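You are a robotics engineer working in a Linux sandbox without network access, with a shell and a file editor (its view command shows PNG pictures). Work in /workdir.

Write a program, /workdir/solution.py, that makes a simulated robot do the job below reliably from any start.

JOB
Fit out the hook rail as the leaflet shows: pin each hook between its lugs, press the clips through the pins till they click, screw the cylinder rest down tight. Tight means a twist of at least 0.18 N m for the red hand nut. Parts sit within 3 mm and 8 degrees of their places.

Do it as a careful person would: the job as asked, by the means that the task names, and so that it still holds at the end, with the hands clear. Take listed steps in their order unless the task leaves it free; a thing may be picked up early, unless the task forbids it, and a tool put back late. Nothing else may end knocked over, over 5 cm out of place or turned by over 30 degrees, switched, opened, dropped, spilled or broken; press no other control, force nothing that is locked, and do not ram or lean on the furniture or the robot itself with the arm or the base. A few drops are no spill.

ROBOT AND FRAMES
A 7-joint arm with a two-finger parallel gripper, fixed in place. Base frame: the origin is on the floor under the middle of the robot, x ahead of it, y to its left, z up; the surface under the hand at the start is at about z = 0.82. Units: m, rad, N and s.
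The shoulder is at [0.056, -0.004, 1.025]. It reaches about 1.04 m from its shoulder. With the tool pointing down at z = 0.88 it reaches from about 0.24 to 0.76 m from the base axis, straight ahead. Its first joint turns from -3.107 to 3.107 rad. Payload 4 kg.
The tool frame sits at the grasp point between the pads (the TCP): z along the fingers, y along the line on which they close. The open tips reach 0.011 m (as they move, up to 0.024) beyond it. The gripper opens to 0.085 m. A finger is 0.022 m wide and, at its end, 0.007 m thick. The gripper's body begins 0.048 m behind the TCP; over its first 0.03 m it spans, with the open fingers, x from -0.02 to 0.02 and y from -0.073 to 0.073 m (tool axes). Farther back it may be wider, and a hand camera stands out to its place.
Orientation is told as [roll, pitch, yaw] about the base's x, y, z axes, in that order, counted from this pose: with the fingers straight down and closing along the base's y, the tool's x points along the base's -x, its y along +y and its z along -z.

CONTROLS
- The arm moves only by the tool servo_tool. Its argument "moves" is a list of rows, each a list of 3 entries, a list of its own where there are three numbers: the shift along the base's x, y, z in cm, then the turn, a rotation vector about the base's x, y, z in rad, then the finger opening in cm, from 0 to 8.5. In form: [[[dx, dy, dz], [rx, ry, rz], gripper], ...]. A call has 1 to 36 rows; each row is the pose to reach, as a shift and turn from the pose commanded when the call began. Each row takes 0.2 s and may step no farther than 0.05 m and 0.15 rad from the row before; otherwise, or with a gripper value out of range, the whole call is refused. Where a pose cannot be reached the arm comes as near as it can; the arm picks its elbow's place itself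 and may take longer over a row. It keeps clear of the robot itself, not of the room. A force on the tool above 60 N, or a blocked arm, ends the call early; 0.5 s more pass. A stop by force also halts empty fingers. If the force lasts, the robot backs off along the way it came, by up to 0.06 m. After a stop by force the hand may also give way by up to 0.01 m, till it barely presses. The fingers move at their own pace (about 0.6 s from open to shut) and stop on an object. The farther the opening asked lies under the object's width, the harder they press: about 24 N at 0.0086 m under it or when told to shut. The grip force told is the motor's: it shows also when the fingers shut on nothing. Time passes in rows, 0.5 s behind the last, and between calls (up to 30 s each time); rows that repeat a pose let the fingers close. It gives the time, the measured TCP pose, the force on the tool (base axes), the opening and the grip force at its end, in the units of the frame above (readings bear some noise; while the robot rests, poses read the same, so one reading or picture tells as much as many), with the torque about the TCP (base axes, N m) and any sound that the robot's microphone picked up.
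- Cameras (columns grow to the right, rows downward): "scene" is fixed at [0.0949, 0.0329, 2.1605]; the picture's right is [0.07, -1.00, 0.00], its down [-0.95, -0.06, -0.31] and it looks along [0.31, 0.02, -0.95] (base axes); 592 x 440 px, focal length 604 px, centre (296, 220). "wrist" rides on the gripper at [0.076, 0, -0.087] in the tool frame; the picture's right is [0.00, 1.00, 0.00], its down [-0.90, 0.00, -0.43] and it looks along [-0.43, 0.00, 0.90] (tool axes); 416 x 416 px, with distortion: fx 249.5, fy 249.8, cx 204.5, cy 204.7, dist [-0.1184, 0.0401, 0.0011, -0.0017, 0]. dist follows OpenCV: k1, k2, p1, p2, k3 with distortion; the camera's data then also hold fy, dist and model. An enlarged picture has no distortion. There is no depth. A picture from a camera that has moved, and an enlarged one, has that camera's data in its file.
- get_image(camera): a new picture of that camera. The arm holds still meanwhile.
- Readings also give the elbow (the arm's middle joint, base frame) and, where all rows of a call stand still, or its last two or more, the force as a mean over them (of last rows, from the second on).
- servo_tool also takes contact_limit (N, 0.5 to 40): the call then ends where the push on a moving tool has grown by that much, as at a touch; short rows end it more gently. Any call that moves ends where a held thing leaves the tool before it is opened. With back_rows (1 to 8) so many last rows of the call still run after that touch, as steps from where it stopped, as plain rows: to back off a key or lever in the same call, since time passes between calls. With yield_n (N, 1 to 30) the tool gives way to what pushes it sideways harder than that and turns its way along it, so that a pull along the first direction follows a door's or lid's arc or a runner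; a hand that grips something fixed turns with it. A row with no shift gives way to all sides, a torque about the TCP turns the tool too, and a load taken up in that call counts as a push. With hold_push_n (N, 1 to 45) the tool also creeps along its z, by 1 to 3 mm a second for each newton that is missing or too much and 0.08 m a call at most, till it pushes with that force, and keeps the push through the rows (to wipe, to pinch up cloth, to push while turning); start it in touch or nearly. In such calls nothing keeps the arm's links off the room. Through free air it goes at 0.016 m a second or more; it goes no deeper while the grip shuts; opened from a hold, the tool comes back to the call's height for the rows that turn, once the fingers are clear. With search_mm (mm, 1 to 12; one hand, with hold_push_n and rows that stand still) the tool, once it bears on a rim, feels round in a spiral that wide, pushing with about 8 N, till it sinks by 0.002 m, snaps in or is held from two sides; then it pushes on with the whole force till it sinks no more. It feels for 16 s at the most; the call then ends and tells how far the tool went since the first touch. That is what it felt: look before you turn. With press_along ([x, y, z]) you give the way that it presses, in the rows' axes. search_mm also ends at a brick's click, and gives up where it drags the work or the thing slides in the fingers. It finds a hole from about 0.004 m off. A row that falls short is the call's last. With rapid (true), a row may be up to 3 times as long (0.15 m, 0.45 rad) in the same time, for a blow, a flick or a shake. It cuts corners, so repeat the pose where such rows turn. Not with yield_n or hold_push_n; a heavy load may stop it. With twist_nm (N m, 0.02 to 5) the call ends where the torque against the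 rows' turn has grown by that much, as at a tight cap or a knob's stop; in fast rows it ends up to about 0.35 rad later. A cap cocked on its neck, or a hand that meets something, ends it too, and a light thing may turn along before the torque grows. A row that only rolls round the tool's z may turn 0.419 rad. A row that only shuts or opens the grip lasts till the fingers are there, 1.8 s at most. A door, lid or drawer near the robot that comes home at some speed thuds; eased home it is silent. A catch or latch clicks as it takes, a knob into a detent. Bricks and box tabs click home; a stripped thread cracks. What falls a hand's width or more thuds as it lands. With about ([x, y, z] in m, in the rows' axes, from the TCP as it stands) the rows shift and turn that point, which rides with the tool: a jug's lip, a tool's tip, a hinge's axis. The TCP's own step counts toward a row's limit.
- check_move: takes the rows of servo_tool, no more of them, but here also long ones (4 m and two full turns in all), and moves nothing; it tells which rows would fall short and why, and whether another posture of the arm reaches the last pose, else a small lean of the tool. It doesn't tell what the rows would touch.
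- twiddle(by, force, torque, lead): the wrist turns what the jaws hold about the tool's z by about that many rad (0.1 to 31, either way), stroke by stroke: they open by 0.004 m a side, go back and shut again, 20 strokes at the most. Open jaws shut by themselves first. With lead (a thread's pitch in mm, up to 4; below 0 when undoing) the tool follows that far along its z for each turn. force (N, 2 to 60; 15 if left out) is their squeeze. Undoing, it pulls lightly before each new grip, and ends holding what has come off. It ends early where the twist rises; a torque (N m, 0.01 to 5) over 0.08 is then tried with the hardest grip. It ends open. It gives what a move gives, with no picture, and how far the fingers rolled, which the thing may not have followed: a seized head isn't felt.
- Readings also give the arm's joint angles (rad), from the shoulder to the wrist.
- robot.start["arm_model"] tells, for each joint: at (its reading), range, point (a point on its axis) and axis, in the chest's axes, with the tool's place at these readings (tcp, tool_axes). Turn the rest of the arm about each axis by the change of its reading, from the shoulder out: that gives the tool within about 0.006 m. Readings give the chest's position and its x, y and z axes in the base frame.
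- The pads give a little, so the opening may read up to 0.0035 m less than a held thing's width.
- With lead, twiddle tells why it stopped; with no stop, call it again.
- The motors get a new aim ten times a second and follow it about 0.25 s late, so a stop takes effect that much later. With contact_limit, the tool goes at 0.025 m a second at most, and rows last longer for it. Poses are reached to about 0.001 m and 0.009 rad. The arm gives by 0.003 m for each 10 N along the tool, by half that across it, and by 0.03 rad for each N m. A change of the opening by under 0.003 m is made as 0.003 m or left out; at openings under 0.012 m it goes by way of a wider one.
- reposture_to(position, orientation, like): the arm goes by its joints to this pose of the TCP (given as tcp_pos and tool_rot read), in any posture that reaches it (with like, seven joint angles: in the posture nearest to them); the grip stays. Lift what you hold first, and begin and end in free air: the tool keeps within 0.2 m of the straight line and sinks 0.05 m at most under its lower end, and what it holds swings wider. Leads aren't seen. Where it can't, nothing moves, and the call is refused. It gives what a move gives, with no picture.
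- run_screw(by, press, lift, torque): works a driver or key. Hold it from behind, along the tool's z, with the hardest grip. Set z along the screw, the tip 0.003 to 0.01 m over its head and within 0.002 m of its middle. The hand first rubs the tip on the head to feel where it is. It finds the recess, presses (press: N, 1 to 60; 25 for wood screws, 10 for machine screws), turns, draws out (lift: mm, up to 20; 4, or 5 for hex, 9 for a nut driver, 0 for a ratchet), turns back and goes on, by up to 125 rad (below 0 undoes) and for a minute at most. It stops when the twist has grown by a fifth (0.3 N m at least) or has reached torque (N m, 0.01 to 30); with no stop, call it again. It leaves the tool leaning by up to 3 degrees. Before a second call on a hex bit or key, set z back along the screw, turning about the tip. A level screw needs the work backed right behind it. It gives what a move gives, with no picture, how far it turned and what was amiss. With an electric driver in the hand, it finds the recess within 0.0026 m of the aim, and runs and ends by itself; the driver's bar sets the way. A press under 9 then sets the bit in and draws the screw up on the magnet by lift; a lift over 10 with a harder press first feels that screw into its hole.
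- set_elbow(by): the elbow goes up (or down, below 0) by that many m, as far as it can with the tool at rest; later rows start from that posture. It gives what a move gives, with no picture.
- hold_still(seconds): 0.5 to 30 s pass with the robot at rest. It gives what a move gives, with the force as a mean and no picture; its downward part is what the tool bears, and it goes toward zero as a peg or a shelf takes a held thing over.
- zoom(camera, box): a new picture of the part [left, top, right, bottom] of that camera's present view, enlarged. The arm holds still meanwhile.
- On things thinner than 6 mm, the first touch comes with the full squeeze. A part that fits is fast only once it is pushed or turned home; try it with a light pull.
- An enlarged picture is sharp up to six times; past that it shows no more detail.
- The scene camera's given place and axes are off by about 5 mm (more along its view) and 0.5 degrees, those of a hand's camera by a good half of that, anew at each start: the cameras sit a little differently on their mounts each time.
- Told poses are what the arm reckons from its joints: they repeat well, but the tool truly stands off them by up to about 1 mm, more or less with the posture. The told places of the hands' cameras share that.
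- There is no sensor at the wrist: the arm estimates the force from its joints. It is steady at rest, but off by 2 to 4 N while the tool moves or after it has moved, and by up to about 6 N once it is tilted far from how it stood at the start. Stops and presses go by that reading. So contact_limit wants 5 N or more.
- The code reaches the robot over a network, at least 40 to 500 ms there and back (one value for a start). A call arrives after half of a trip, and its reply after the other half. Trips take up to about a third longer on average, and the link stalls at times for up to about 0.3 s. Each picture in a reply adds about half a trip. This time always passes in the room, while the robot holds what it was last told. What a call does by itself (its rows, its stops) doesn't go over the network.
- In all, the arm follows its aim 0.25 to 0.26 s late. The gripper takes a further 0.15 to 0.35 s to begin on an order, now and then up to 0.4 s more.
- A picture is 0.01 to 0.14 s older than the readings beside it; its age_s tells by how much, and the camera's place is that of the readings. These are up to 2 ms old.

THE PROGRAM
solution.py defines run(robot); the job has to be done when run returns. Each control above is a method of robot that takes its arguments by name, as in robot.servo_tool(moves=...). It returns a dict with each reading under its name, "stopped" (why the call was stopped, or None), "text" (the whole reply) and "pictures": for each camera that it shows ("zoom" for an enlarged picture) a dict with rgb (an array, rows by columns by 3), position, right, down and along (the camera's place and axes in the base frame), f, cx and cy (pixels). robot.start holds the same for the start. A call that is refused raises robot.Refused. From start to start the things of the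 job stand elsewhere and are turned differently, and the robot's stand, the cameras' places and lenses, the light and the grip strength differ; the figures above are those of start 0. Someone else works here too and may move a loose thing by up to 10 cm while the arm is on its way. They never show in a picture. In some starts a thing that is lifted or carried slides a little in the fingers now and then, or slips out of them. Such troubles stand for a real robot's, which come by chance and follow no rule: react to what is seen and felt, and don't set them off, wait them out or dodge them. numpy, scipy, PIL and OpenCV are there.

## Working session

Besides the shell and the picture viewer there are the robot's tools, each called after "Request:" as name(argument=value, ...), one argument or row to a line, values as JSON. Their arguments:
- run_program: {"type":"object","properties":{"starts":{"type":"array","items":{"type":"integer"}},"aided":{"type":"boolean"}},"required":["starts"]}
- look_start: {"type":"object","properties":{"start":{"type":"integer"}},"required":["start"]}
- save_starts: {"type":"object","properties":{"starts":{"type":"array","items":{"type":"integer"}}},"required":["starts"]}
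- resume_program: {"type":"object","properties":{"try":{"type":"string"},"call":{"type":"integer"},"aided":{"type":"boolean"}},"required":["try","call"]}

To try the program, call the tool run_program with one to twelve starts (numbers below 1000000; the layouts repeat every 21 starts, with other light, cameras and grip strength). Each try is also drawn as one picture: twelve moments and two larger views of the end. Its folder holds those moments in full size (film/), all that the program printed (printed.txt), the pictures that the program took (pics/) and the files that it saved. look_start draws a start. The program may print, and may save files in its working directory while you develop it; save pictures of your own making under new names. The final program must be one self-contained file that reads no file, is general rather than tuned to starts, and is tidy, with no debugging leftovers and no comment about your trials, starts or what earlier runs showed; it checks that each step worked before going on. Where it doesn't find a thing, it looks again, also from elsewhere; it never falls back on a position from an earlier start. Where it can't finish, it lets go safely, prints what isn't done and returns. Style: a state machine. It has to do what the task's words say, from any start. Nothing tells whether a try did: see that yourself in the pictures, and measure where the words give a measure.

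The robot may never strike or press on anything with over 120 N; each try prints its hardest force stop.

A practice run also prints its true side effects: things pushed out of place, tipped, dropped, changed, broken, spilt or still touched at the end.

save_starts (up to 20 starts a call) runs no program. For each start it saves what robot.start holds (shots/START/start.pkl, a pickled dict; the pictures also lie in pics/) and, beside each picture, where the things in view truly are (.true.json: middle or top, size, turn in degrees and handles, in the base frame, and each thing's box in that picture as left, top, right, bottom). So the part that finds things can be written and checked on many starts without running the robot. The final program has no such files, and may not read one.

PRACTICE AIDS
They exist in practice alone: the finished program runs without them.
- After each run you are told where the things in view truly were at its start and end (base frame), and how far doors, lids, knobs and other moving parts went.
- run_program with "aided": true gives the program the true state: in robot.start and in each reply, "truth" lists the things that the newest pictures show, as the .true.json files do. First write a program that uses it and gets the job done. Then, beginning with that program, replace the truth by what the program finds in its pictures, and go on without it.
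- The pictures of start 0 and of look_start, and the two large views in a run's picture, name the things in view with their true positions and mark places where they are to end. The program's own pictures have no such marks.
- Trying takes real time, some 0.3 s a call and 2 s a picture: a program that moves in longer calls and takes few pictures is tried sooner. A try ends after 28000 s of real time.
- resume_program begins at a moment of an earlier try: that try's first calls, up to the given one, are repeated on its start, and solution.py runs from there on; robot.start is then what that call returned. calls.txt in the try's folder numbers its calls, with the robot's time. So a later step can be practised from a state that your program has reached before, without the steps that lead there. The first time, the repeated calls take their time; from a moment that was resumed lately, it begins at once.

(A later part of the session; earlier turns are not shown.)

```bash
cd /workdir; cat dev/a_core.py dev/b_models.py
```

```text
from functools import lru_cache
from itertools import islice, product

import cv2
import numpy as np
from scipy.optimize import least_squares
from scipy.spatial.transform import Rotation

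MM = 1e-3
DEG = np.pi / 180
X, Y, Z = np.eye(3)


# ---------------------------------------------------------------- poses (4 x 4 matrices)

def shift(x=0.0, y=0.0, z=0.0):
    T = np.eye(4)
    T[:3, 3] = x, y, z
    return T


def turn(vector):
    T = np.eye(4)
    T[:3, :3] = Rotation.from_rotvec(vector).as_matrix()
    return T


def mm(x=0.0, y=0.0, z=0.0):
    return shift(x * MM, y * MM, z * MM)


def placed(x, y, z, yaw):
    return shift(x, y, z) @ turn(Z * yaw)


def inv(T):
    return np.linalg.inv(T)


def apply(T, points):
    return np.asarray(points) @ T[:3, :3].T + T[:3, 3]


def rotvec(T):
    return Rotation.from_matrix(T[:3, :3]).as_rotvec()


def nudge(d):
    """The pose of a small shift d[:3] and turn d[3:]."""
    return shift(*d[:3]) @ turn(d[3:])


def offset(A, B):
    """Shift and turn that lead from pose A to pose B, in the axes of A."""
    D = inv(A) @ B
    return np.r_[D[:3, 3], rotvec(D)]


def heading(T):
    return np.arctan2(T[1, 0], T[0, 0])


def unit(v):
    return v / (np.linalg.norm(v, axis=-1, keepdims=True) + 1e-12)


def spread(x, y, z, roll, pitch, yaw):
    """Standard deviations of a pose, given in mm and degrees."""
    return np.array([x * MM, y * MM, z * MM, roll * DEG, pitch * DEG, yaw * DEG])


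# ---------------------------------------------------------------- solids (built in mm, as lists of faces)

def face(loop, normal=None):
    loop = np.asarray(loop, float)
    if normal is None:
        normal = unit(np.cross(loop - loop[0], np.roll(loop, -1, 0) - loop[0]).sum(0))
    return loop, np.asarray(normal, float)


def arc(cx, cy, r, start=0.0, stop=360.0, n=24):
    t = np.linspace(start, stop, n, endpoint=abs(stop - start) < 360) * DEG
    return [(cx + r * np.cos(a), cy + r * np.sin(a)) for a in t]


def skin(rings, caps=True):
    """Faces between successive closed rings of points; each ring runs counter-clockwise about the way onward."""
    rings = np.asarray(rings, float)
    n = rings.shape[1]
    faces = [face([a[i], a[(i + 1) % n], b[(i + 1) % n], b[i]])
             for a, b in zip(rings, rings[1:]) for i in range(n)]
    return faces + ([face(rings[0][::-1]), face(rings[-1])] if caps else [])


def lift(outline, axis, level):
    """Points of an outline in the plane across an axis (0: y, z; 1: z, x; 2: x, y)."""
    points = np.c_[np.full(len(outline), float(level)), np.asarray(outline, float)]
    return np.roll(points, axis, axis=1)


def prism(outline, axis, low, high, holes=()):
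    faces = []
    for k, loop in enumerate([outline, *holes]):
        loop = np.asarray(loop, float)
        if (cv2.contourArea(loop.astype(np.float32), True) > 0) == (k > 0):
            loop = loop[::-1]
        a, b = lift(loop, axis, low), lift(loop, axis, high)
        faces += skin([a, b], False) + [face(a[::-1], -np.eye(3)[axis]), face(b, np.eye(3)[axis])]
    return faces


def rectangle(x0, x1, y0, y1):
    return [(x0, y0), (x1, y0), (x1, y1), (x0, y1)]


def box(x0, x1, y0, y1, z0, z1):
    return prism(rectangle(x0, x1, y0, y1), 2, z0, z1)


def lathe(profile, axis, centre=(0, 0), n=24):
    return skin([lift(arc(*centre, r, n=n), axis, level) for level, r in profile])


def wire(path, radius, n=10):
    """A round wire along a path in the y, z plane."""
    points = lift(path, 0, 0)
    along = unit(np.diff(points, axis=0))
    along = unit(np.vstack([along[:1], along[:-1] + along[1:], along[-1:]]))
    ring = np.array(arc(0, 0, radius, n=n))
    return skin([p + ring[:, :1] * X + ring[:, 1:] * np.cross(t, X) for p, t in zip(points, along)])


def moved(faces, x=0.0, y=0.0, z=0.0, mirror=False):
    sign = np.array([-1.0 if mirror else 1.0, 1, 1])
    return [((loop + (x, y, z))[::int(sign[0])] * sign, normal * sign) for loop, normal in faces]


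class Model:
    """The edges of a solid, to be matched with pictures, and its triangles, which hide edges."""

    def __init__(self, faces, plain=()):
        edges, triangles = {}, []
        for loop, normal in faces:
            for a, b in zip(loop, np.roll(loop, -1, 0)):
                ka, kb = tuple(np.round(a, 3)), tuple(np.round(b, 3))
                if ka != kb:
                    edges.setdefault((min(ka, kb), max(ka, kb)), [a, b]).append(normal)
        for loop, normal in [*faces, *plain]:
            triangles += [(loop[0], a, b, normal) for a, b in zip(loop[1:], loop[2:])]
        edges = np.array([e[:4] for e in edges.values() if len(e) >= 4]).reshape(-1, 4, 3)
        self.a, self.b, self.n1, self.n2 = edges[:, 0] * MM, edges[:, 1] * MM, edges[:, 2], edges[:, 3]
        self.sharp = (self.n1 * self.n2).sum(1) < np.cos(38 * DEG)
        triangles = np.array(triangles)
        self.corners, self.normals = triangles[:, :3] * MM, triangles[:, 3]
        self.points = np.unique(self.corners.reshape(-1, 3), axis=0)
        self.centre = (self.points.min(0) + self.points.max(0)) / 2
        self.radius = np.linalg.norm(self.points - self.centre, axis=1).max()

    def edge_points(self, eye, step):
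        """Points along the edges that face the eye, their directions, and which of them are on the outline."""
        f1, f2 = ((eye - self.a) * self.n1).sum(1) > 0, ((eye - self.a) * self.n2).sum(1) > 0
        keep = np.flatnonzero((f1 != f2) | (self.sharp & f1))
        way = self.b[keep] - self.a[keep]
        ends = np.cumsum(np.linalg.norm(way, axis=1))
        s = np.arange(step / 2, ends[-1], step)
        i = np.searchsorted(ends, s)
        along = unit(way[i])
        return self.b[keep][i] - along * (ends[i] - s)[:, None], along, (f1 != f2)[keep][i]

    def hides(self, eye, points):
        """Which of the points the solid hides from the eye. Fans of triangles count with their sign."""
        c = self.corners[((eye - self.corners[:, 0]) * self.normals).sum(1) > 0] - eye
        rays = (points - eye).astype(np.float32)
        sides = [np.cross(c[:, k], c[:, (k + 1) % 3]) for k in range(3)]
        volume = (sides[0] * c[:, 2]).sum(1)
        sign = np.sign(volume)
        u, v, w = (rays @ (s * sign[:, None]).T.astype(np.float32) for s in sides)
        nearer = 1 - 0.25 * MM / np.linalg.norm(rays, axis=1, keepdims=True)
        hit = (u > 0) & (v > 0) & (w > 0) & (np.abs(volume) < (u + v + w) * nearer)
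        return hit @ -sign > 0.5


# ---------------------------------------------------------------- pictures

class View:
    """A picture without distortion and the pose of its camera (axes: right, down, along)."""

    def __init__(self, picture, mount=np.eye(4)):
        self.f, self.centre = picture["f"], np.array([picture["cx"], picture["cy"]]) - PIXEL_ORIGIN
        self.rgb = np.ascontiguousarray(picture["rgb"])
        told = shift(*picture["position"])
        axes = np.array([picture["right"], picture["down"], picture["along"]]).T
        told[:3, :3] = Rotation.from_matrix(axes).as_matrix()
        self.told, self.pose = told, told @ mount
        self.size = np.array(self.rgb.shape[1::-1])
        self.tone = np.log(cv2.GaussianBlur(self.rgb.astype(np.float32), (0, 0), 0.9) + 25)
        self.occluders = []

    @property
    def eye(self):
        return self.pose[:3, 3]

    def project(self, points):
        q = (np.asarray(points) - self.eye) @ self.pose[:3, :3]
        return q[..., :2] / np.maximum(q[..., 2:], 1e-3) * self.f + self.centre

    def ray(self, pixels):
        q = (np.asarray(pixels, float) - self.centre) / self.f
        return unit(np.concatenate([q, np.ones_like(q[..., :1])], -1) @ self.pose[:3, :3].T)

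    def on_level(self, pixels, z):
        d = self.ray(pixels)
        return self.eye + d * (z - self.eye[2]) / d[..., 2:]

    def inside(self, pixels, margin=3):
        return ((pixels > margin) & (pixels < self.size - 1 - margin)).all(-1)

    def pixel(self, point):
        """The width of a pixel at a point."""
        return max((point - self.eye) @ self.pose[:3, 2], 0.02) / self.f


PIXEL_ORIGIN = 0.5


def sample(image, pixels):
    grid = pixels.reshape(len(pixels), -1, 2).astype(np.float32)
    values = cv2.remap(image, grid, None, cv2.INTER_LINEAR, borderMode=cv2.BORDER_REPLICATE)
    return values.reshape(pixels.shape[:-1] + image.shape[2:])


class Outline:
    """The visible edge points of a model in a view, and how they move across their edges with its pose."""

    def __init__(self, view, model, T, others=(), gap=4.0):
        self.view = view
        eye = apply(inv(T), view.eye)
        nearest = apply(T, model.centre)
        self.scale = view.pixel(nearest)
        local, along, rim = model.edge_points(eye, gap * self.scale)
        points = apply(T, local)
        pixels = view.project(points)
        tangent = view.project(points + along @ T[:3, :3].T * 0.1 * MM) - pixels
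        keep = np.flatnonzero(view.inside(pixels) & (np.linalg.norm(tangent, axis=1) * self.scale > 0.025 * MM))
        for solid, S in [(model, T), *others, *view.occluders]:
            if len(keep):
                keep = keep[~solid.hides(apply(inv(S), view.eye), apply(inv(S), points[keep]))]
        self.local, self.points, self.pixels, self.rim = local[keep], points[keep], pixels[keep], rim[keep]
        self.tangent = unit(tangent[keep])
        self.normal = self.tangent[:, ::-1] * (1, -1)
        q = (self.points - view.eye) @ view.pose[:3, :3]
        inward = np.c_[self.normal, -(self.normal * q[:, :2]).sum(1) / q[:, 2]] * view.f / q[:, 2:]
        self.gradient = inward @ view.pose[:3, :3].T
        own = self.gradient @ T[:3, :3]
        self.jacobian = np.c_[own, np.cross(self.local, own)]

    def __len__(self):
        return len(self.points)

    def response(self, reach):
        """How much of an edge the picture has at each whole pixel across each point, from -reach to reach."""
        across = np.arange(-reach - 1, reach + 2)[None, :, None] * self.normal[:, None]
        line = sum(sample(self.view.tone, self.pixels[:, None] + across + k * self.tangent[:, None])
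                   for k in (-3, -1.5, 0, 1.5, 3)) / 5
        slope = line[:, 2:] - line[:, :-2]
        grey = slope.mean(2, keepdims=True)
        return np.sqrt(grey[..., 0] ** 2 + 4 * ((slope - grey) ** 2).mean(2))

    def peaks(self, reach):
        """Strength (0 to 1) and exact place of the edges found across each point."""
        r = self.response(reach + 1)
        left, mid, right = r[:, :-2], r[:, 1:-1], r[:, 2:]
        top = (mid > left) & (mid >= right)
        place = np.arange(-reach, reach + 1) + np.where(top, (right - left) / (4 * mid - 2 * left - 2 * right + 1e-9), 0)
        return top * mid ** 2 / (mid ** 2 + 0.045 ** 2), place


def covariance(sigma, frame=np.eye(4)):
    """The covariance of a pose whose errors are independent about a frame that rides with it."""
    A = np.kron(np.eye(2), frame[:3, :3])
    A[:3, 3:] = np.cross(frame[:3, 3], frame[:3, :3].T).T
    return (A * sigma ** 2) @ A.T


class Fit:
    """The pose near a guess at which a model's edges best match the pictures.

    quality is the share of its visible edges that the pictures bear out, and count their number.
    """

    def __init__(self, views, model, guess, prior, others=(), starts=100, rounds=3):
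        prior = covariance(prior) if prior.ndim == 1 else prior
        self.pose, self.covariance, self.quality, self.count = guess, prior, 0.0, 0
        self.information = np.linalg.inv(prior)
        random = np.random.default_rng(0)
        for k in range(rounds):
            outlines = [Outline(v, model, self.pose, others) for v in views]
            outlines = [o for o in outlines if len(o) > 3]
            if not outlines:
                self.quality, self.count = 0.0, 0
                return
            root = np.linalg.cholesky(prior) / 3.5 ** k
            steps = random.normal(size=(max(starts >> 2 * k, 1), 6)) @ root.T
            steps[0] = 0
            self.pose = self.pose @ nudge(self.descend(outlines, root, steps, offset(self.pose, guess)))

    def descend(self, outlines, root, steps, mean):
        """Runs many trial steps downhill on the edges found, and returns the best."""
        J = np.vstack([o.jacobian for o in outlines])
        width = np.linalg.norm(J @ root, axis=1)
        reach = int(min(2.5 * np.percentile(width, 90), 110)) + 5
        strength, place = (np.vstack(a) for a in zip(*(o.peaks(reach) for o in outlines)))
        best = np.argsort(-strength, axis=1)[:, :3 + reach // 8]
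        strength, place = (np.take_along_axis(a, best, 1).astype(np.float32) for a in (strength, place))
        pairs = (J[:, :, None] * J[:, None]).reshape(-1, 36)
        for share in (0.45, 0.35, 0.25, 0.17, 0.1, 0.05, 0.02, 0, 0):
            blur = np.maximum(width * share, 1.1).astype(np.float32)
            miss = place - (steps @ J.T).astype(np.float32)[..., None]
            weight = strength * np.exp(-0.5 * (miss / blur[:, None]) ** 2)
            match = weight.max(2)
            miss = (weight ** 2 * miss).sum(2) / ((weight ** 2).sum(2) + 1e-12)
            weight = match / (4 * blur ** 2)
            H = (weight @ pairs).reshape(-1, 6, 6) + self.information
            pull = (weight * miss) @ J + (mean - steps) @ self.information
            steps = steps + np.linalg.solve(H, pull[..., None])[..., 0]
        k = np.argmax(match.sum(1) / 4 - 0.5 * ((steps - mean) @ self.information * (steps - mean)).sum(1))
        self.quality, self.count, self.covariance = float(match[k].mean()), len(J), np.linalg.inv(H[k])
        return steps[k]


# ---------------------------------------------------------------- the kit and the hand (mm)
# Rail: origin on the table under the stud, x to the right, y to the back. Hooks: origin in the eye, x along
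# its hole, open toward -y. Pin: origin under the head, x toward the tip, the flat toward -z. Clip: origin at
# the straight leg's end, the wavy leg toward +y. Rest and nut: origin at the foot of the hole.

TABLE = 0.82
RAIL_TOP, PIN_LEVEL, STUD_TOP = 66.0, 79.0, 82.9
LUG_CENTRE, LUG_GAP, LUG_OUTER = 104.9, 6.95, 11.05
PIN_LENGTH, HEAD_LENGTH, HEAD_RADIUS, HEAD_FLAT, SHANK_RADIUS, CROSS_HOLE = 42.75, 9.8, 11.0, 6.95, 5.0, 30.75
REST_THICKNESS, NUT_HEIGHT = 3.9, 20.0


class Shape:
    """A model to find in pictures, and boxes (x0, x1, y0, y1, z0, z1, optionally a pose) to keep clear of."""

    def __init__(self, faces, boxes, plain=()):
        self.model = Model(faces, plain)
        limits = np.array([b[:6] for b in boxes], float).reshape(-1, 3, 2) * MM
        self.halves = np.abs(limits[..., 1] - limits[..., 0]) / 2
        self.boxes = np.array([(b[6] if len(b) > 6 else np.eye(4)) @ shift(*c) for b, c in zip(boxes, limits.mean(2))])


def both_sides(boxes):
    return [*boxes, *((-b[1], -b[0], *b[2:]) for b in boxes)]


def rail_shape():
    top, c, gap, outer = RAIL_TOP, LUG_CENTRE, LUG_GAP, LUG_OUTER
    plate = [(-14.45, top), (16.55, top), (16.55, 91), (-6.1, 91), (-11.45, 88.6), (-14.45, 83.1)]
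    hole = [arc(0, PIN_LEVEL, 5.55)]
    blocks = [(c - gap, c + gap, 13.55, 16.55, top, 90.99), (15.85, 19.55, -13.75, 13.75, top, 69.05),
              (135.9, 167.6, -49.7, 49.7, 0, 11.5), (135.8, 165.2, 16.2, 28.75, 11.5, 57.5),
              (135.8, 165.2, -28.75, -16.2, 11.5, 57.5)]
    half = prism(plate, 0, c - outer, c - gap, hole) + prism(plate, 0, c + gap, c + outer, hole)
    half += prism([(top, c + outer), (71.45, c + outer), (71.45, 124), (top, 131)], 1, -11, 11)
    half += [f for b in blocks for f in box(*b)]
    shelf = (-19.9, 19.9, -35.7, -16.35, 62.9, 65.65)
    tube = (arc(13.75, 63.05, 2.95, 0, 90, 4) + arc(-13.75, 63.05, 2.95, 90, 180, 4)
            + arc(-13.75, 37.05, 2.95, 180, 270, 4) + arc(13.75, 37.05, 2.95, 270, 360, 4))
    faces = (half + moved(half, mirror=True) + prism(tube, 0, -168.9, 168.9) + box(*shelf)
             + lathe([(top, 4.03), (STUD_TOP - 1.4, 4.03), (STUD_TOP, 2.9)], 2))
    blocks += [(c - outer, c - gap, -14.5, 16.6, top, 91), (c + gap, c + outer, -14.5, 16.6, top, 91),
               (c + outer, 124, -11, 11, top, 71.5), (124, 128, -11, 11, top, 70),
               (136, 167, -17, 17, 0, 35), (147, 156, -44, 44, 11, 15)]
    return Shape(faces, both_sides(blocks) + [shelf, (-170, 170, -16.7, 16.7, 34, top), (-4, 4, -4, 4, top, STUD_TOP)])


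def hook_shape(stem, strap, boxes):
    eye = [(stem + 4, 13), (9, 13), (13, 9), (13, -13), (-13, -13), (-13, 9), (-9, 13), (stem, 13)]
    return Shape(prism(eye + strap, 0, -6, 6, [arc(0, 0, 5.5)]), [(-6, 6, *b) for b in [(-13, 13, -13, 13), *boxes]])


def pin_shape():
    cut = np.degrees(np.arcsin(HEAD_FLAT / HEAD_RADIUS))
    faces = prism(arc(0, 0, HEAD_RADIUS, -cut, 180 + cut, 22), 0, -HEAD_LENGTH, 0)
    faces += lathe([(0, SHANK_RADIUS), (39, SHANK_RADIUS), (PIN_LENGTH, 3.1)], 0)
    ring = np.array(arc(CROSS_HOLE, 0, 2.25, n=12))
    mouth = np.c_[ring, np.sqrt(SHANK_RADIUS ** 2 - ring[:, 1] ** 2) + 0.05]
    faces += skin([mouth - (0, 0, 0.02), mouth]) + skin([mouth * (1, 1, -1), (mouth - (0, 0, 0.02)) * (1, 1, -1)])
    return Shape(faces, [(-HEAD_LENGTH, 0, -10.5, 10.5, -HEAD_FLAT, 10), (0, PIN_LENGTH, -4.5, 4.5, -4.5, 4.5)])


CLIP_PATH = [(0, 0.4), (0, 37.8), *arc(9.45, 37.8, 9.45, 165, -45, 11), (10.6, 26.3), (3.4, 20.2), (6.0, 14.6), (6.4, 10.9),
             (4.8, 6.8), (7.8, 0.4)]


def rest_shape():
    plate = [(-15, -32.4), (15, -32.4), (15, 11), (11, 15), (-11, 15), (-15, 11)]
    band = arc(0, -182.4, 150, 66.3, 113.7, 17) + arc(0, -182.4, 147, 113.7, 66.3, 17)
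    pieces = [(-12.6, 12.6, 146.6, 150, 0, 16, mm(y=-182.4) @ turn(Z * a * DEG)) for a in (-19, -9.5, 0, 9.5, 19)]
    return Shape(prism(plate, 2, 0, REST_THICKNESS, [arc(0, 0, 4.2)]) + prism(band, 2, 0, 15.9),
                 [(-15, 15, -32.4, 15, 0, REST_THICKNESS), *pieces])


def nut_shape():
    t = np.arange(48) * np.pi / 24
    lobes = 14.15 + np.cos(6 * t)
    rings = [np.c_[(lobes - d) * np.cos(t), (lobes - d) * np.sin(t), np.full(48, z)]
             for d, z in [(1.7, 8.2), (0.5, 8.7), (0, 9.9), (0, 18.3), (0.5, 19.5), (1.7, NUT_HEIGHT)]]
    faces = skin(rings) + lathe([(0, 8.3), (8.2, 8.3)], 2)
    faces += prism(arc(0, 0, 5.4), 2, NUT_HEIGHT, NUT_HEIGHT + 0.05, [arc(0, 0, 4.25)])
    return Shape(faces, [(-8, 8, -8, 8, 0, 8), *((-8, 8, -13.3, 13.3, 8, NUT_HEIGHT, turn(Z * a * DEG)) for a in (0, 60, 120))])


POCKETS = (33.0, -33.0)
CRADLES, SLOTS = (-55.0, 0.0), (-25.0, 31.0)


def hook_block_shape():
    base = (-64.85, 64.85, -31.9, 31.9, 0, 7)
    faces, boxes = box(*base), [base]
    for x in POCKETS:
        faces += moved(prism(rectangle(-14.8, 14.8, -20, 20), 2, 7, 17.1, [rectangle(-7.3, 7.3, -14.3, 14.3)]), x)
        boxes += [(x - 14.8, x + 14.8, -20, 20, 7, 17.1)]
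    return Shape(faces, boxes)


def pin_block_shape():
    base = (-84.9, 84.9, -54.9, 54.9, 0, 7.3)
    faces, boxes = box(*base), [base]
    fork = [(7.3, -11.9), (23.7, -11.9), (23.7, -5.7), (17.7, -5.7), (17.7, 5.7), (23.7, 5.7), (23.7, 11.9), (7.3, 11.9)]
    for x in CRADLES:
        boxes += [(x - 11.7, x + 11.7, -30.2, -21.2, 7.3, 16)]
        faces += box(*boxes[-1])
        for y in (-12.2, 13.8):
            faces += moved(prism(fork, 1, y - 2.9, y + 2.9), x)
            boxes += [(x - 11.9, x + 11.9, y - 2.9, y + 2.9, 7.3, 23.7)]
    for y in SLOTS:
        faces += moved(prism(rectangle(-10, 10, -12, 12), 2, 7.3, 24.6, [rectangle(-1.9, 1.9, -5.7, 5.7)]), 55, y)
        boxes += [(45, 65, y - 12, y + 12, 7.3, 24.6)]
    return Shape(faces, boxes)


RAIL = rail_shape()
SHEET = turn(X * 60 * DEG)
LEAFLET = Shape([(apply(SHEET, loop) + (0, 0, 5), apply(SHEET, normal)) for loop, normal in box(-210, 210, 0, 297, -3, 0)],
                [(-215, 215, -2, 305, -60, 8, SHEET), (-215, 215, 20, 200, 0, 20)])
CYLINDER_HOOK = hook_shape(1, arc(-12.95, 59.9, 13.95, 0, 180, 9) + [(-26.9, 44), (-30.9, 44)]
                           + arc(-12.95, 59.9, 17.95, 180, 0, 9), [(1, 5, 13, 60), (-31, -27, 44, 60), (-31, 5, 60, 78)])
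HOSE_HOOK = hook_shape(2, arc(-4, 29.85, 6, 0, 90, 4) + arc(-18, 45.9, 10.05, 270, 180, 4) + [(-28.05, 61.85), (-24, 61.85)]
                       + arc(-18, 45.9, 6, 180, 270, 4) + arc(-4, 29.85, 10, 90, 0, 4),
                       [(2, 6, 13, 36), (-26, 4, 35, 41), (-28, -24, 40, 62)])
PIN = pin_shape()
CLIP = Shape(wire(CLIP_PATH, 1.19), [(-1.2, 1.2, -1.2, 9, -0.5, 26), (-1.2, 1.2, -1.2, 19.9, 26, 48.5)])
REST, NUT = rest_shape(), nut_shape()
HOOK_BLOCK, PIN_BLOCK = hook_block_shape(), pin_block_shape()

CAMERA = mm(76.2, 0, -86.0) @ turn(Z * 90 * DEG) @ turn(X * -25.5 * DEG)


def reach_of_tips(opening):
    """How far the finger tips reach beyond the TCP at an opening (both in mm)."""
    return np.sqrt(57.15 ** 2 - (opening / 2 - 4.9) ** 2) - 32.2


OPEN_PADS = Model([f for a, b, tip in [(42.63, 44.1, 8.1), (44.1, 49.25, 8.11)] for y in ((a, b), (-b, -a))
                   for f in box(-10.9, 10.9, *y, -25.6, tip)])


@lru_cache(maxsize=None)
def hand_shape(opening):
    """The hand in the tool frame at an opening in mm. The pads look 3.5 mm shorter than they reach."""
    w, tip = opening / 2, reach_of_tips(opening)

    def fingers(end):
        one = [(-11, 11, w, w + 6.6, tip - 37.5, end), (-8, 8, w + 6.6, w + 13.7, tip - 40.5, tip - 6.5),
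               (-19.5, 19.5, min(w, 6 + w / 2), w + 15, -80, tip - 39.5), (-14, 14, w + 6, w + 35, tip - 63.5, tip - 38.5),
               (-14, 14, 20, 73, -95, tip - 61.5)]
        return one + [(*b[:2], -b[3], -b[2], *b[4:]) for b in one] + [(-20, 20, -40, 40, -78, -48)]

    behind = [(-38, 38, -42, 42, -135, -76), (38, 107, -18, 18, -127, -71), (-59, -38, -20, 20, -135, -78),
              (-42, 88, -48, 48, -200, -126), (-50, 50, -50, 50, -330, -200)]
    return Shape([f for b in fingers(tip - 3.5) for f in box(*b)], fingers(tip) + behind)
```

```bash
cd /workdir; cat dev/c_arm.py dev/d_find.py
```

```text
# ---------------------------------------------------------------- the arm

DOWN = np.diag([-1.0, 1.0, -1.0, 1.0])


class Trouble(Exception):
    """A step did not work; the state machine looks again and retries."""


class Kinematics:
    """The arm as an upper arm, a forearm and a hand, with the elbow straight up."""

    def __init__(self, start):
        model = start["arm_model"]
        chain = np.array([model["point"][k] for k in (1, 3, 5)] + [model["tcp"]]) + start["chest position"]
        self.shoulder, self.limits = chain[0], np.array(model["range"])
        self.upper, self.fore, self.hand = np.linalg.norm(np.diff(chain, axis=0), axis=1)

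    def bearing(self, point):
        return np.arctan2(point[1] - self.shoulder[1], point[0] - self.shoulder[0])

    def joints(self, T):
        wrist = T[:3, 3] - self.hand * T[:3, 2]
        span = np.linalg.norm(wrist - self.shoulder)
        elbow = np.arccos(np.clip((span ** 2 - self.upper ** 2 - self.fore ** 2) / (2 * self.upper * self.fore), -1, 1))
        shoulder = (np.arccos((wrist[2] - self.shoulder[2]) / span)
                    - np.arctan2(self.fore * np.sin(elbow), self.upper + self.fore * np.cos(elbow)))
        R = turn(-Y * (shoulder + elbow)) @ turn(-Z * self.bearing(wrist)) @ T
        return np.array([self.bearing(wrist), shoulder, 0, elbow, -np.arctan2(R[1, 2], R[0, 2]),
                         np.arccos(np.clip(R[2, 2], -1, 1)), np.arctan2(R[2, 1], R[2, 0])])

    def strain(self, T):
        """0 for a pose that the arm takes with ease, 1 or more for one that it cannot be trusted to reach."""
        q = self.joints(T)
        return max(0, (0.8 - q[3]) / 0.45, (q[3] - self.limits[3, 1] + 0.25) / 0.2, (q[5] - self.limits[5, 1] + 0.3) / 0.2,
                   (0.5 - q[5]) / 0.2, (0.13 - q[1]) / 0.1, abs(q[4]) - 0.8, min(abs(q[6]) - self.limits[6, 1] + 0.3, 0.3) * 2)


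def twist(T):
    """The part of a rotation that is about the vertical."""
    return np.arctan2(T[1, 0] - T[0, 1], T[0, 0] + T[1, 1])


def wrap(angle):
    return (angle + np.pi) % (2 * np.pi) - np.pi


def between(A, B, step=0.045, turn_step=0.12, extra_turn=0.0):
    """Poses from A (left out) to B; the turn about the vertical is the short one, plus extra_turn."""
    spin = twist(B @ inv(A)) + extra_turn
    lean = rotvec(turn(-Z * spin) @ B @ inv(A))
    way = B[:3, 3] - A[:3, 3]
    n = int(np.ceil(max(np.linalg.norm(way) / step, np.hypot(spin, np.linalg.norm(lean)) / turn_step, 1e-6)))
    poses = []
    for t in np.arange(1, n + 1) / n:
        poses.append(turn(Z * spin * t) @ turn(lean * t) @ A)
        poses[-1][:3, 3] = A[:3, 3] + way * t
    return poses


def looking_at(point, side, lean, distance, aside=10 * DEG):
    """The tool pose from which the camera sees a point from a distance.

    side is the compass direction from the tool to its camera, lean the angle of the sight line from straight
    down toward the fingers' side, aside the angle by which the point lies off the picture's middle, away from them.
    """
    T = turn(Z * (side + np.pi)) @ turn(Y * (25.5 * DEG - lean - aside)) @ DOWN
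    sight = apply(turn(Z * (side + np.pi)) @ turn(-Y * lean), -Z)
    return shift(*(point - distance * sight - apply(T, CAMERA[:3, 3]))) @ T


class Arm:
    """Moves and pictures. Tool poses are kept in the frame of the wrist camera's readings."""

    def __init__(self, robot):
        self.robot, self.reading = robot, robot.start
        self.bias, self.mount = np.zeros(3), np.eye(4)
        self.order = 85.0
        self.heard, self.owed = "", np.zeros(3)
        self.kinematics = Kinematics(robot.start)

    @property
    def pose(self):
        T = shift(*(self.reading["tcp_pos"] + self.bias))
        T[:3, :3] = Rotation.from_euler("xyz", self.reading["tool_rot"]).as_matrix()
        return T @ DOWN

    @property
    def opening(self):
        return self.reading["opening"] / MM

    @property
    def force(self):
        return np.array(self.reading.get("mean force", self.reading["force"]))

    def call(self, name, **arguments):
        try:
            self.reading = getattr(self.robot, name)(**arguments)
        except self.robot.Refused as refusal:
            raise Trouble(f"{name} was refused: {refusal}") from None
        self.heard += str(self.reading.get("heard", ""))
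        stopped = self.reading["stopped"] or next((key for key in self.reading if "out of reach" in key), None)
        return stopped and stopped.split(";")[0]

    def extra_turn(self, *path):
        """The whole turns to add to the short way along a path from here, so that the wrist stays within its range."""
        poses = [path[0]] + [T for A, B in zip(path, path[1:]) for T in between(A, B, 0.2, 0.5)]
        rolls = np.unwrap([self.reading["joint angles"][6]] + [self.kinematics.joints(T)[6] for T in poses])
        return 0.0 if abs(rolls[-1]) < np.pi + 0.15 else -2 * np.pi * np.sign(rolls[-1])

    def follow(self, poses, **options):
        """Runs along the poses and comes to rest; returns why the arm stopped early, if it did."""
        while poses:
            now = self.pose
            poses = between(now, poses[0], 0.049, 0.14) + poses[1:]
            turned = np.cumsum([np.linalg.norm(rotvec(a @ inv(b))) for a, b in zip(poses, [now] + poses)])
            n = min(34, int((turned < 2).sum()))
            batch, poses = poses[:n], poses[n:]
            rows = [[((T[:3, 3] - now[:3, 3]) * 100).tolist(), rotvec(T @ inv(now)).tolist(), self.order / 10]
                    for T in batch + batch[-1:] * (0 if poses else 2)]
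            stopped = self.call("servo_tool", moves=rows, **options)
            self.owed = np.zeros(3) if stopped else self.owed + batch[-1][:3, 3] - self.pose[:3, 3]
            if stopped:
                return stopped
        return None

    def ease(self):
        """Takes back most of the way that the arm was told to go but could not, so that it barely presses."""
        if np.linalg.norm(self.owed) > 2.5 * MM:
            self.follow([shift(*(-0.8 * self.owed)) @ self.pose])

    def move(self, goal, step=0.045, then=None):
        """A straight move that has to arrive; given the pose that comes `then`, it may turn the long way round."""
        for turns in (self.extra_turn(self.pose, goal, then) if then is not None else 0.0, 0.0):
            stopped = self.follow(between(self.pose, goal, step, extra_turn=turns))
            error = offset(self.pose, goal)
            if stopped or np.linalg.norm(error[:3]) > 15 * MM:
                break
            if np.linalg.norm(error[:3]) < 4 * MM and np.linalg.norm(error[3:]) < 3 * DEG:
                self.owed = np.zeros(3)
                return
        raise Trouble(f"the arm did not get there ({stopped or 'it fell short'})")

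    def aim(self, goal, way, point, tolerance):
        """Lines a point of the tool up with its place at the goal, across the way that it will go next.

        The arm ignores steps under a millimetre, so each correction is made with a short run-up.
        """
        way = unit(way)
        for _ in range(5):
            miss = apply(goal, point) - apply(self.pose, point)
            if np.linalg.norm(np.cross(miss, way)) < tolerance * MM and np.linalg.norm(offset(self.pose, goal)[3:]) < 0.8 * DEG:
                return
            target = self.pose @ nudge(offset(self.pose, goal) * 0.85)
            stopped = self.follow([shift(*(-3 * MM * way)) @ target, target])
            if stopped:
                raise Trouble(f"the arm stopped ({stopped})")

    def grip(self, opening):
        self.order, self.owed = float(np.clip(opening, 0, 85)), np.zeros(3)
        self.call("servo_tool", moves=[[[0, 0, 0], [0, 0, 0], self.order / 10]] * 4)

    def view(self, point, half):
        """An enlarged wrist picture of a point with `half` metres around it."""
        q = apply(inv(self.pose @ CAMERA @ self.mount), point)
        lens = self.robot.start["pictures"]["wrist"]
        size = np.array(lens["rgb"].shape[1::-1])
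        slope = q[:2] / max(q[2], 0.02)
        k1, k2 = lens.get("dist", (0, 0))[:2]
        r2 = min(slope @ slope, 1.0)
        centre = slope * (1 + k1 * r2 + k2 * r2 ** 2) * lens["f"] + (lens["cx"], lens["cy"])
        reach = np.clip(half / max(q[2], 0.02) * lens["f"], size.min() / 12, size.min() / 2 - 0.1)
        centre = np.clip(centre, reach + 0.05, size - reach - 0.05)
        reply = self.robot.zoom(camera="wrist", box=np.r_[centre - reach, centre + reach].tolist())
        view = View(reply["pictures"]["zoom"], self.mount)
        view.tool = view.told @ inv(CAMERA)
        view.occluders = [(hand_shape(round(self.opening)).model, view.tool)]
        self.bias = view.tool[:3, 3] - self.reading["tcp_pos"]
        return view

    def reposture(self, goal):
        """Goes to a pose high above the table by the joints, into the plain elbow-up posture."""
        like = self.kinematics.joints(goal)
        angles = Rotation.from_matrix((goal @ DOWN)[:3, :3]).as_euler("xyz")
        self.call("reposture_to", position=(goal[:3, 3] - self.bias).tolist(), orientation=angles.tolist(), like=like.tolist())
        self.call("hold_still", seconds=0.5)


# ---------------------------------------------------------------- finding things from above
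# A finish tells how a thing's log colour differs from what lies round it; None stands for any difference.

WOOD, STEEL, RED, PAPER = np.array([11, -11, 0]), np.array([-5, 0, 5]), np.array([2.2, -2.2, 0]), np.array([-7, 0, 7])


def covered(view, solids):
    """The pixels that the hand and the given solids (model, pose) cover."""
    mask = np.zeros(view.rgb.shape[:2], np.uint8)
    for model, T in [*view.occluders, *solids]:
        for triangle in np.clip(view.project(apply(T, model.corners)), -2e4, 2e4).round().astype(np.int32):
            cv2.fillConvexPoly(mask, triangle, 1)
    return cv2.dilate(mask, np.ones((3, 3), np.uint8)) > 0


def rim_pairs(model, lie, count=36):
    """Pairs of points just inside and outside the outline of a lying model, seen from above."""
    reach = np.clip(model.radius / 14, 2.5 * MM, 12 * MM)
    up = lie[2, :3]
    eye = model.centre + up * 5 + 0.01
    points, along, _ = model.edge_points(eye, model.radius / 60)
    across = unit(np.cross(along, up))
    points, across = np.vstack([points, points]), np.vstack([across, -across])
    seen = ~model.hides(eye, points + up * 0.5 * MM)

    def within(distance):
        return model.hides(eye, points + across * distance + unit(points - eye) * 0.5)

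    rim = np.flatnonzero(seen & within(-0.8 * MM) & ~within(0.6 * MM) & ~within(reach))
    depth = np.where(within(-reach) & within(-reach * 1.5), reach, 1.2 * MM)
    rim = rim[np.linspace(0, len(rim) - 1, count).astype(int)]
    return apply(lie, np.array([points - across * depth[:, None], points + across * reach])[:, rim]), reach


def search(view, model, lie, finish, hidden, count=3):
    """Likely poses, best first, of a model that lies on the table as `lie` does: a list of (score, pose)."""
    pairs, reach = rim_pairs(model, lie)
    middle = apply(lie, model.centre) * (1, 1, 0)
    pairs = (pairs - middle + Z * TABLE).astype(np.float32)
    pixel = view.pixel(view.on_level(view.size / 2, TABLE))
    step = max(reach, 1.5 * pixel)
    yaws = np.arange(0, 2 * np.pi, min(1.5 * step / model.radius, 20 * DEG))
    grid = np.mgrid[0:view.size[0]:step / pixel, 0:view.size[1]:step / pixel].reshape(2, -1).T
    grid = grid[view.ray(grid)[:, 2] < -0.5]
    spots = view.on_level(grid, TABLE + apply(lie, model.centre)[2])[:, :2]
    axes = view.pose[:3, :3].astype(np.float32)

    def rate(trials, image, points):
        c, s = np.cos(trials[:, 2:, None]), np.sin(trials[:, 2:, None])
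        x = c * points[..., 0] - s * points[..., 1] + trials[:, :1, None] - np.float32(view.eye[0])
        y = s * points[..., 0] + c * points[..., 1] + trials[:, 1:2, None] - np.float32(view.eye[1])
        z = points[..., 2] - np.float32(view.eye[2])
        u, v, depth = (x * a[0] + y * a[1] + z * a[2] for a in axes.T)
        column, row = (np.clip(q / depth * view.f + float(o) + 1.5, 0, n + 1).astype(np.int32)
                       for q, o, n in zip((u, v), view.centre, view.size))
        values = image[row, column]
        return np.nan_to_num(np.clip(values[:, 0] - values[:, 1], 0, 1), nan=0.3).mean(1)

    if finish is None:
        change = view.tone - np.log(cv2.medianBlur(view.rgb, int(20 * MM / pixel) * 2 + 1).astype(np.float32) + 25)
        likeness = np.minimum(np.hypot(change.mean(2) / 0.17, (change[..., 0] - change[..., 2]) / 0.1), 1.5)
    else:
        likeness = view.tone @ finish.astype(np.float32)
    soft, sharp = (np.pad(np.where(hidden, np.nan, cv2.GaussianBlur(likeness, (0, 0), blur)), 1, constant_values=np.nan)
                   for blur in (0.35 * step / pixel, 0.4))
    trials = np.c_[np.tile(spots, (len(yaws), 1)), np.repeat(yaws, len(spots))].astype(np.float32)
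    scores = np.concatenate([rate(part, soft, pairs[:, ::3]) for part in np.array_split(trials, len(yaws))])
    trials = trials[np.argsort(-scores)[:6000]]
    trials = trials[np.argsort(-rate(trials, soft, pairs))[:300]]
    random, size = np.random.default_rng(0), np.array([step, step, step / model.radius])
    for share in (0.5, 0.4, 0.3, 0.2, 0.1):
        moves = random.normal(size=(len(trials), 16, 3)) * size * share
        moves[:, 0] = 0
        near = (trials[:, None] + moves).astype(np.float32)
        scores = rate(near.reshape(-1, 3), sharp, pairs).reshape(len(trials), -1)
        trials, scores = near[np.arange(len(near)), scores.argmax(1)], scores.max(1)
    found = []
    while len(found) < count and scores.max() > 0.45:
        x, y, yaw = best = trials[scores.argmax()].astype(float)
        found.append((float(scores.max()), placed(x, y, TABLE, yaw) @ shift(*-middle) @ lie))
        scores[(np.linalg.norm(trials[:, :2] - best[:2], axis=1) < model.radius / 2) & (np.cos(trials[:, 2] - yaw) > 0)] = 0
    return found


# ---------------------------------------------------------------- things, and keeping clear of them

class Thing:
    """Something on the table.

    lies are the ways it can rest on the table, and rests those of them in which it may be put down to be taken
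    anew, best first. homes are its places in its holder, and pose is where it is (None while that is not known).
    """

    def __init__(self, name, shape, finish=None, lies=(np.eye(4),), rests=1, holder=None, homes=()):
        self.name, self.shape, self.finish, self.lies, self.rests = name, shape, finish, lies, lies[:rests]
        self.holder, self.homes = holder, homes
        self.pose = self.last_seen = None
        self.misses = []
        self.fitted = False

    @property
    def centre(self):
        return apply(self.pose, self.shape.model.centre)

    def lose(self):
        if self.pose is not None:
            self.last_seen, self.pose = self.centre, None


class Obstacles:
    def __init__(self, things, floor=TABLE):
        self.floor = floor
        self.boxes = np.concatenate([np.zeros((0, 4, 4))] + [t.pose @ t.shape.boxes for t in things])
        self.halves = np.concatenate([np.zeros((0, 3))] + [t.shape.halves for t in things])
        self.extents = (np.abs(self.boxes[:, :3, :3]) * self.halves[:, None]).sum(2)

    def clearance(self, shape, T, floor=None, far=20 * MM):
        """How far a shape keeps from the obstacles and above a floor, up to `far`; below zero where it cuts them."""
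        boxes = T @ shape.boxes
        extents = (np.abs(boxes[:, :3, :3]) * shape.halves[:, None]).sum(2)
        least = min(far, (boxes[:, 2, 3] - extents[:, 2]).min() - (self.floor if floor is None else floor))
        apart = self.boxes[:, :3, 3] - boxes[:, None, :3, 3]
        i, j = np.nonzero((np.abs(apart) < extents[:, None] + self.extents + far).all(2))
        if not len(i):
            return least
        A, B = boxes[i, :3, :3], self.boxes[j, :3, :3]
        a, b = A.transpose(0, 2, 1), B.transpose(0, 2, 1)
        axes = unit(np.concatenate([a, b, np.cross(a[:, :, None], b[:, None]).reshape(-1, 9, 3)], 1))
        gaps = (np.abs(axes @ apart[i, j, :, None]) - np.abs(axes @ A) @ shape.halves[i, :, None]
                - np.abs(axes @ B) @ self.halves[j, :, None])
        return min(least, np.where(np.linalg.norm(axes, axis=2) > 0.5, gaps[..., 0], -1).max(1).min())
```

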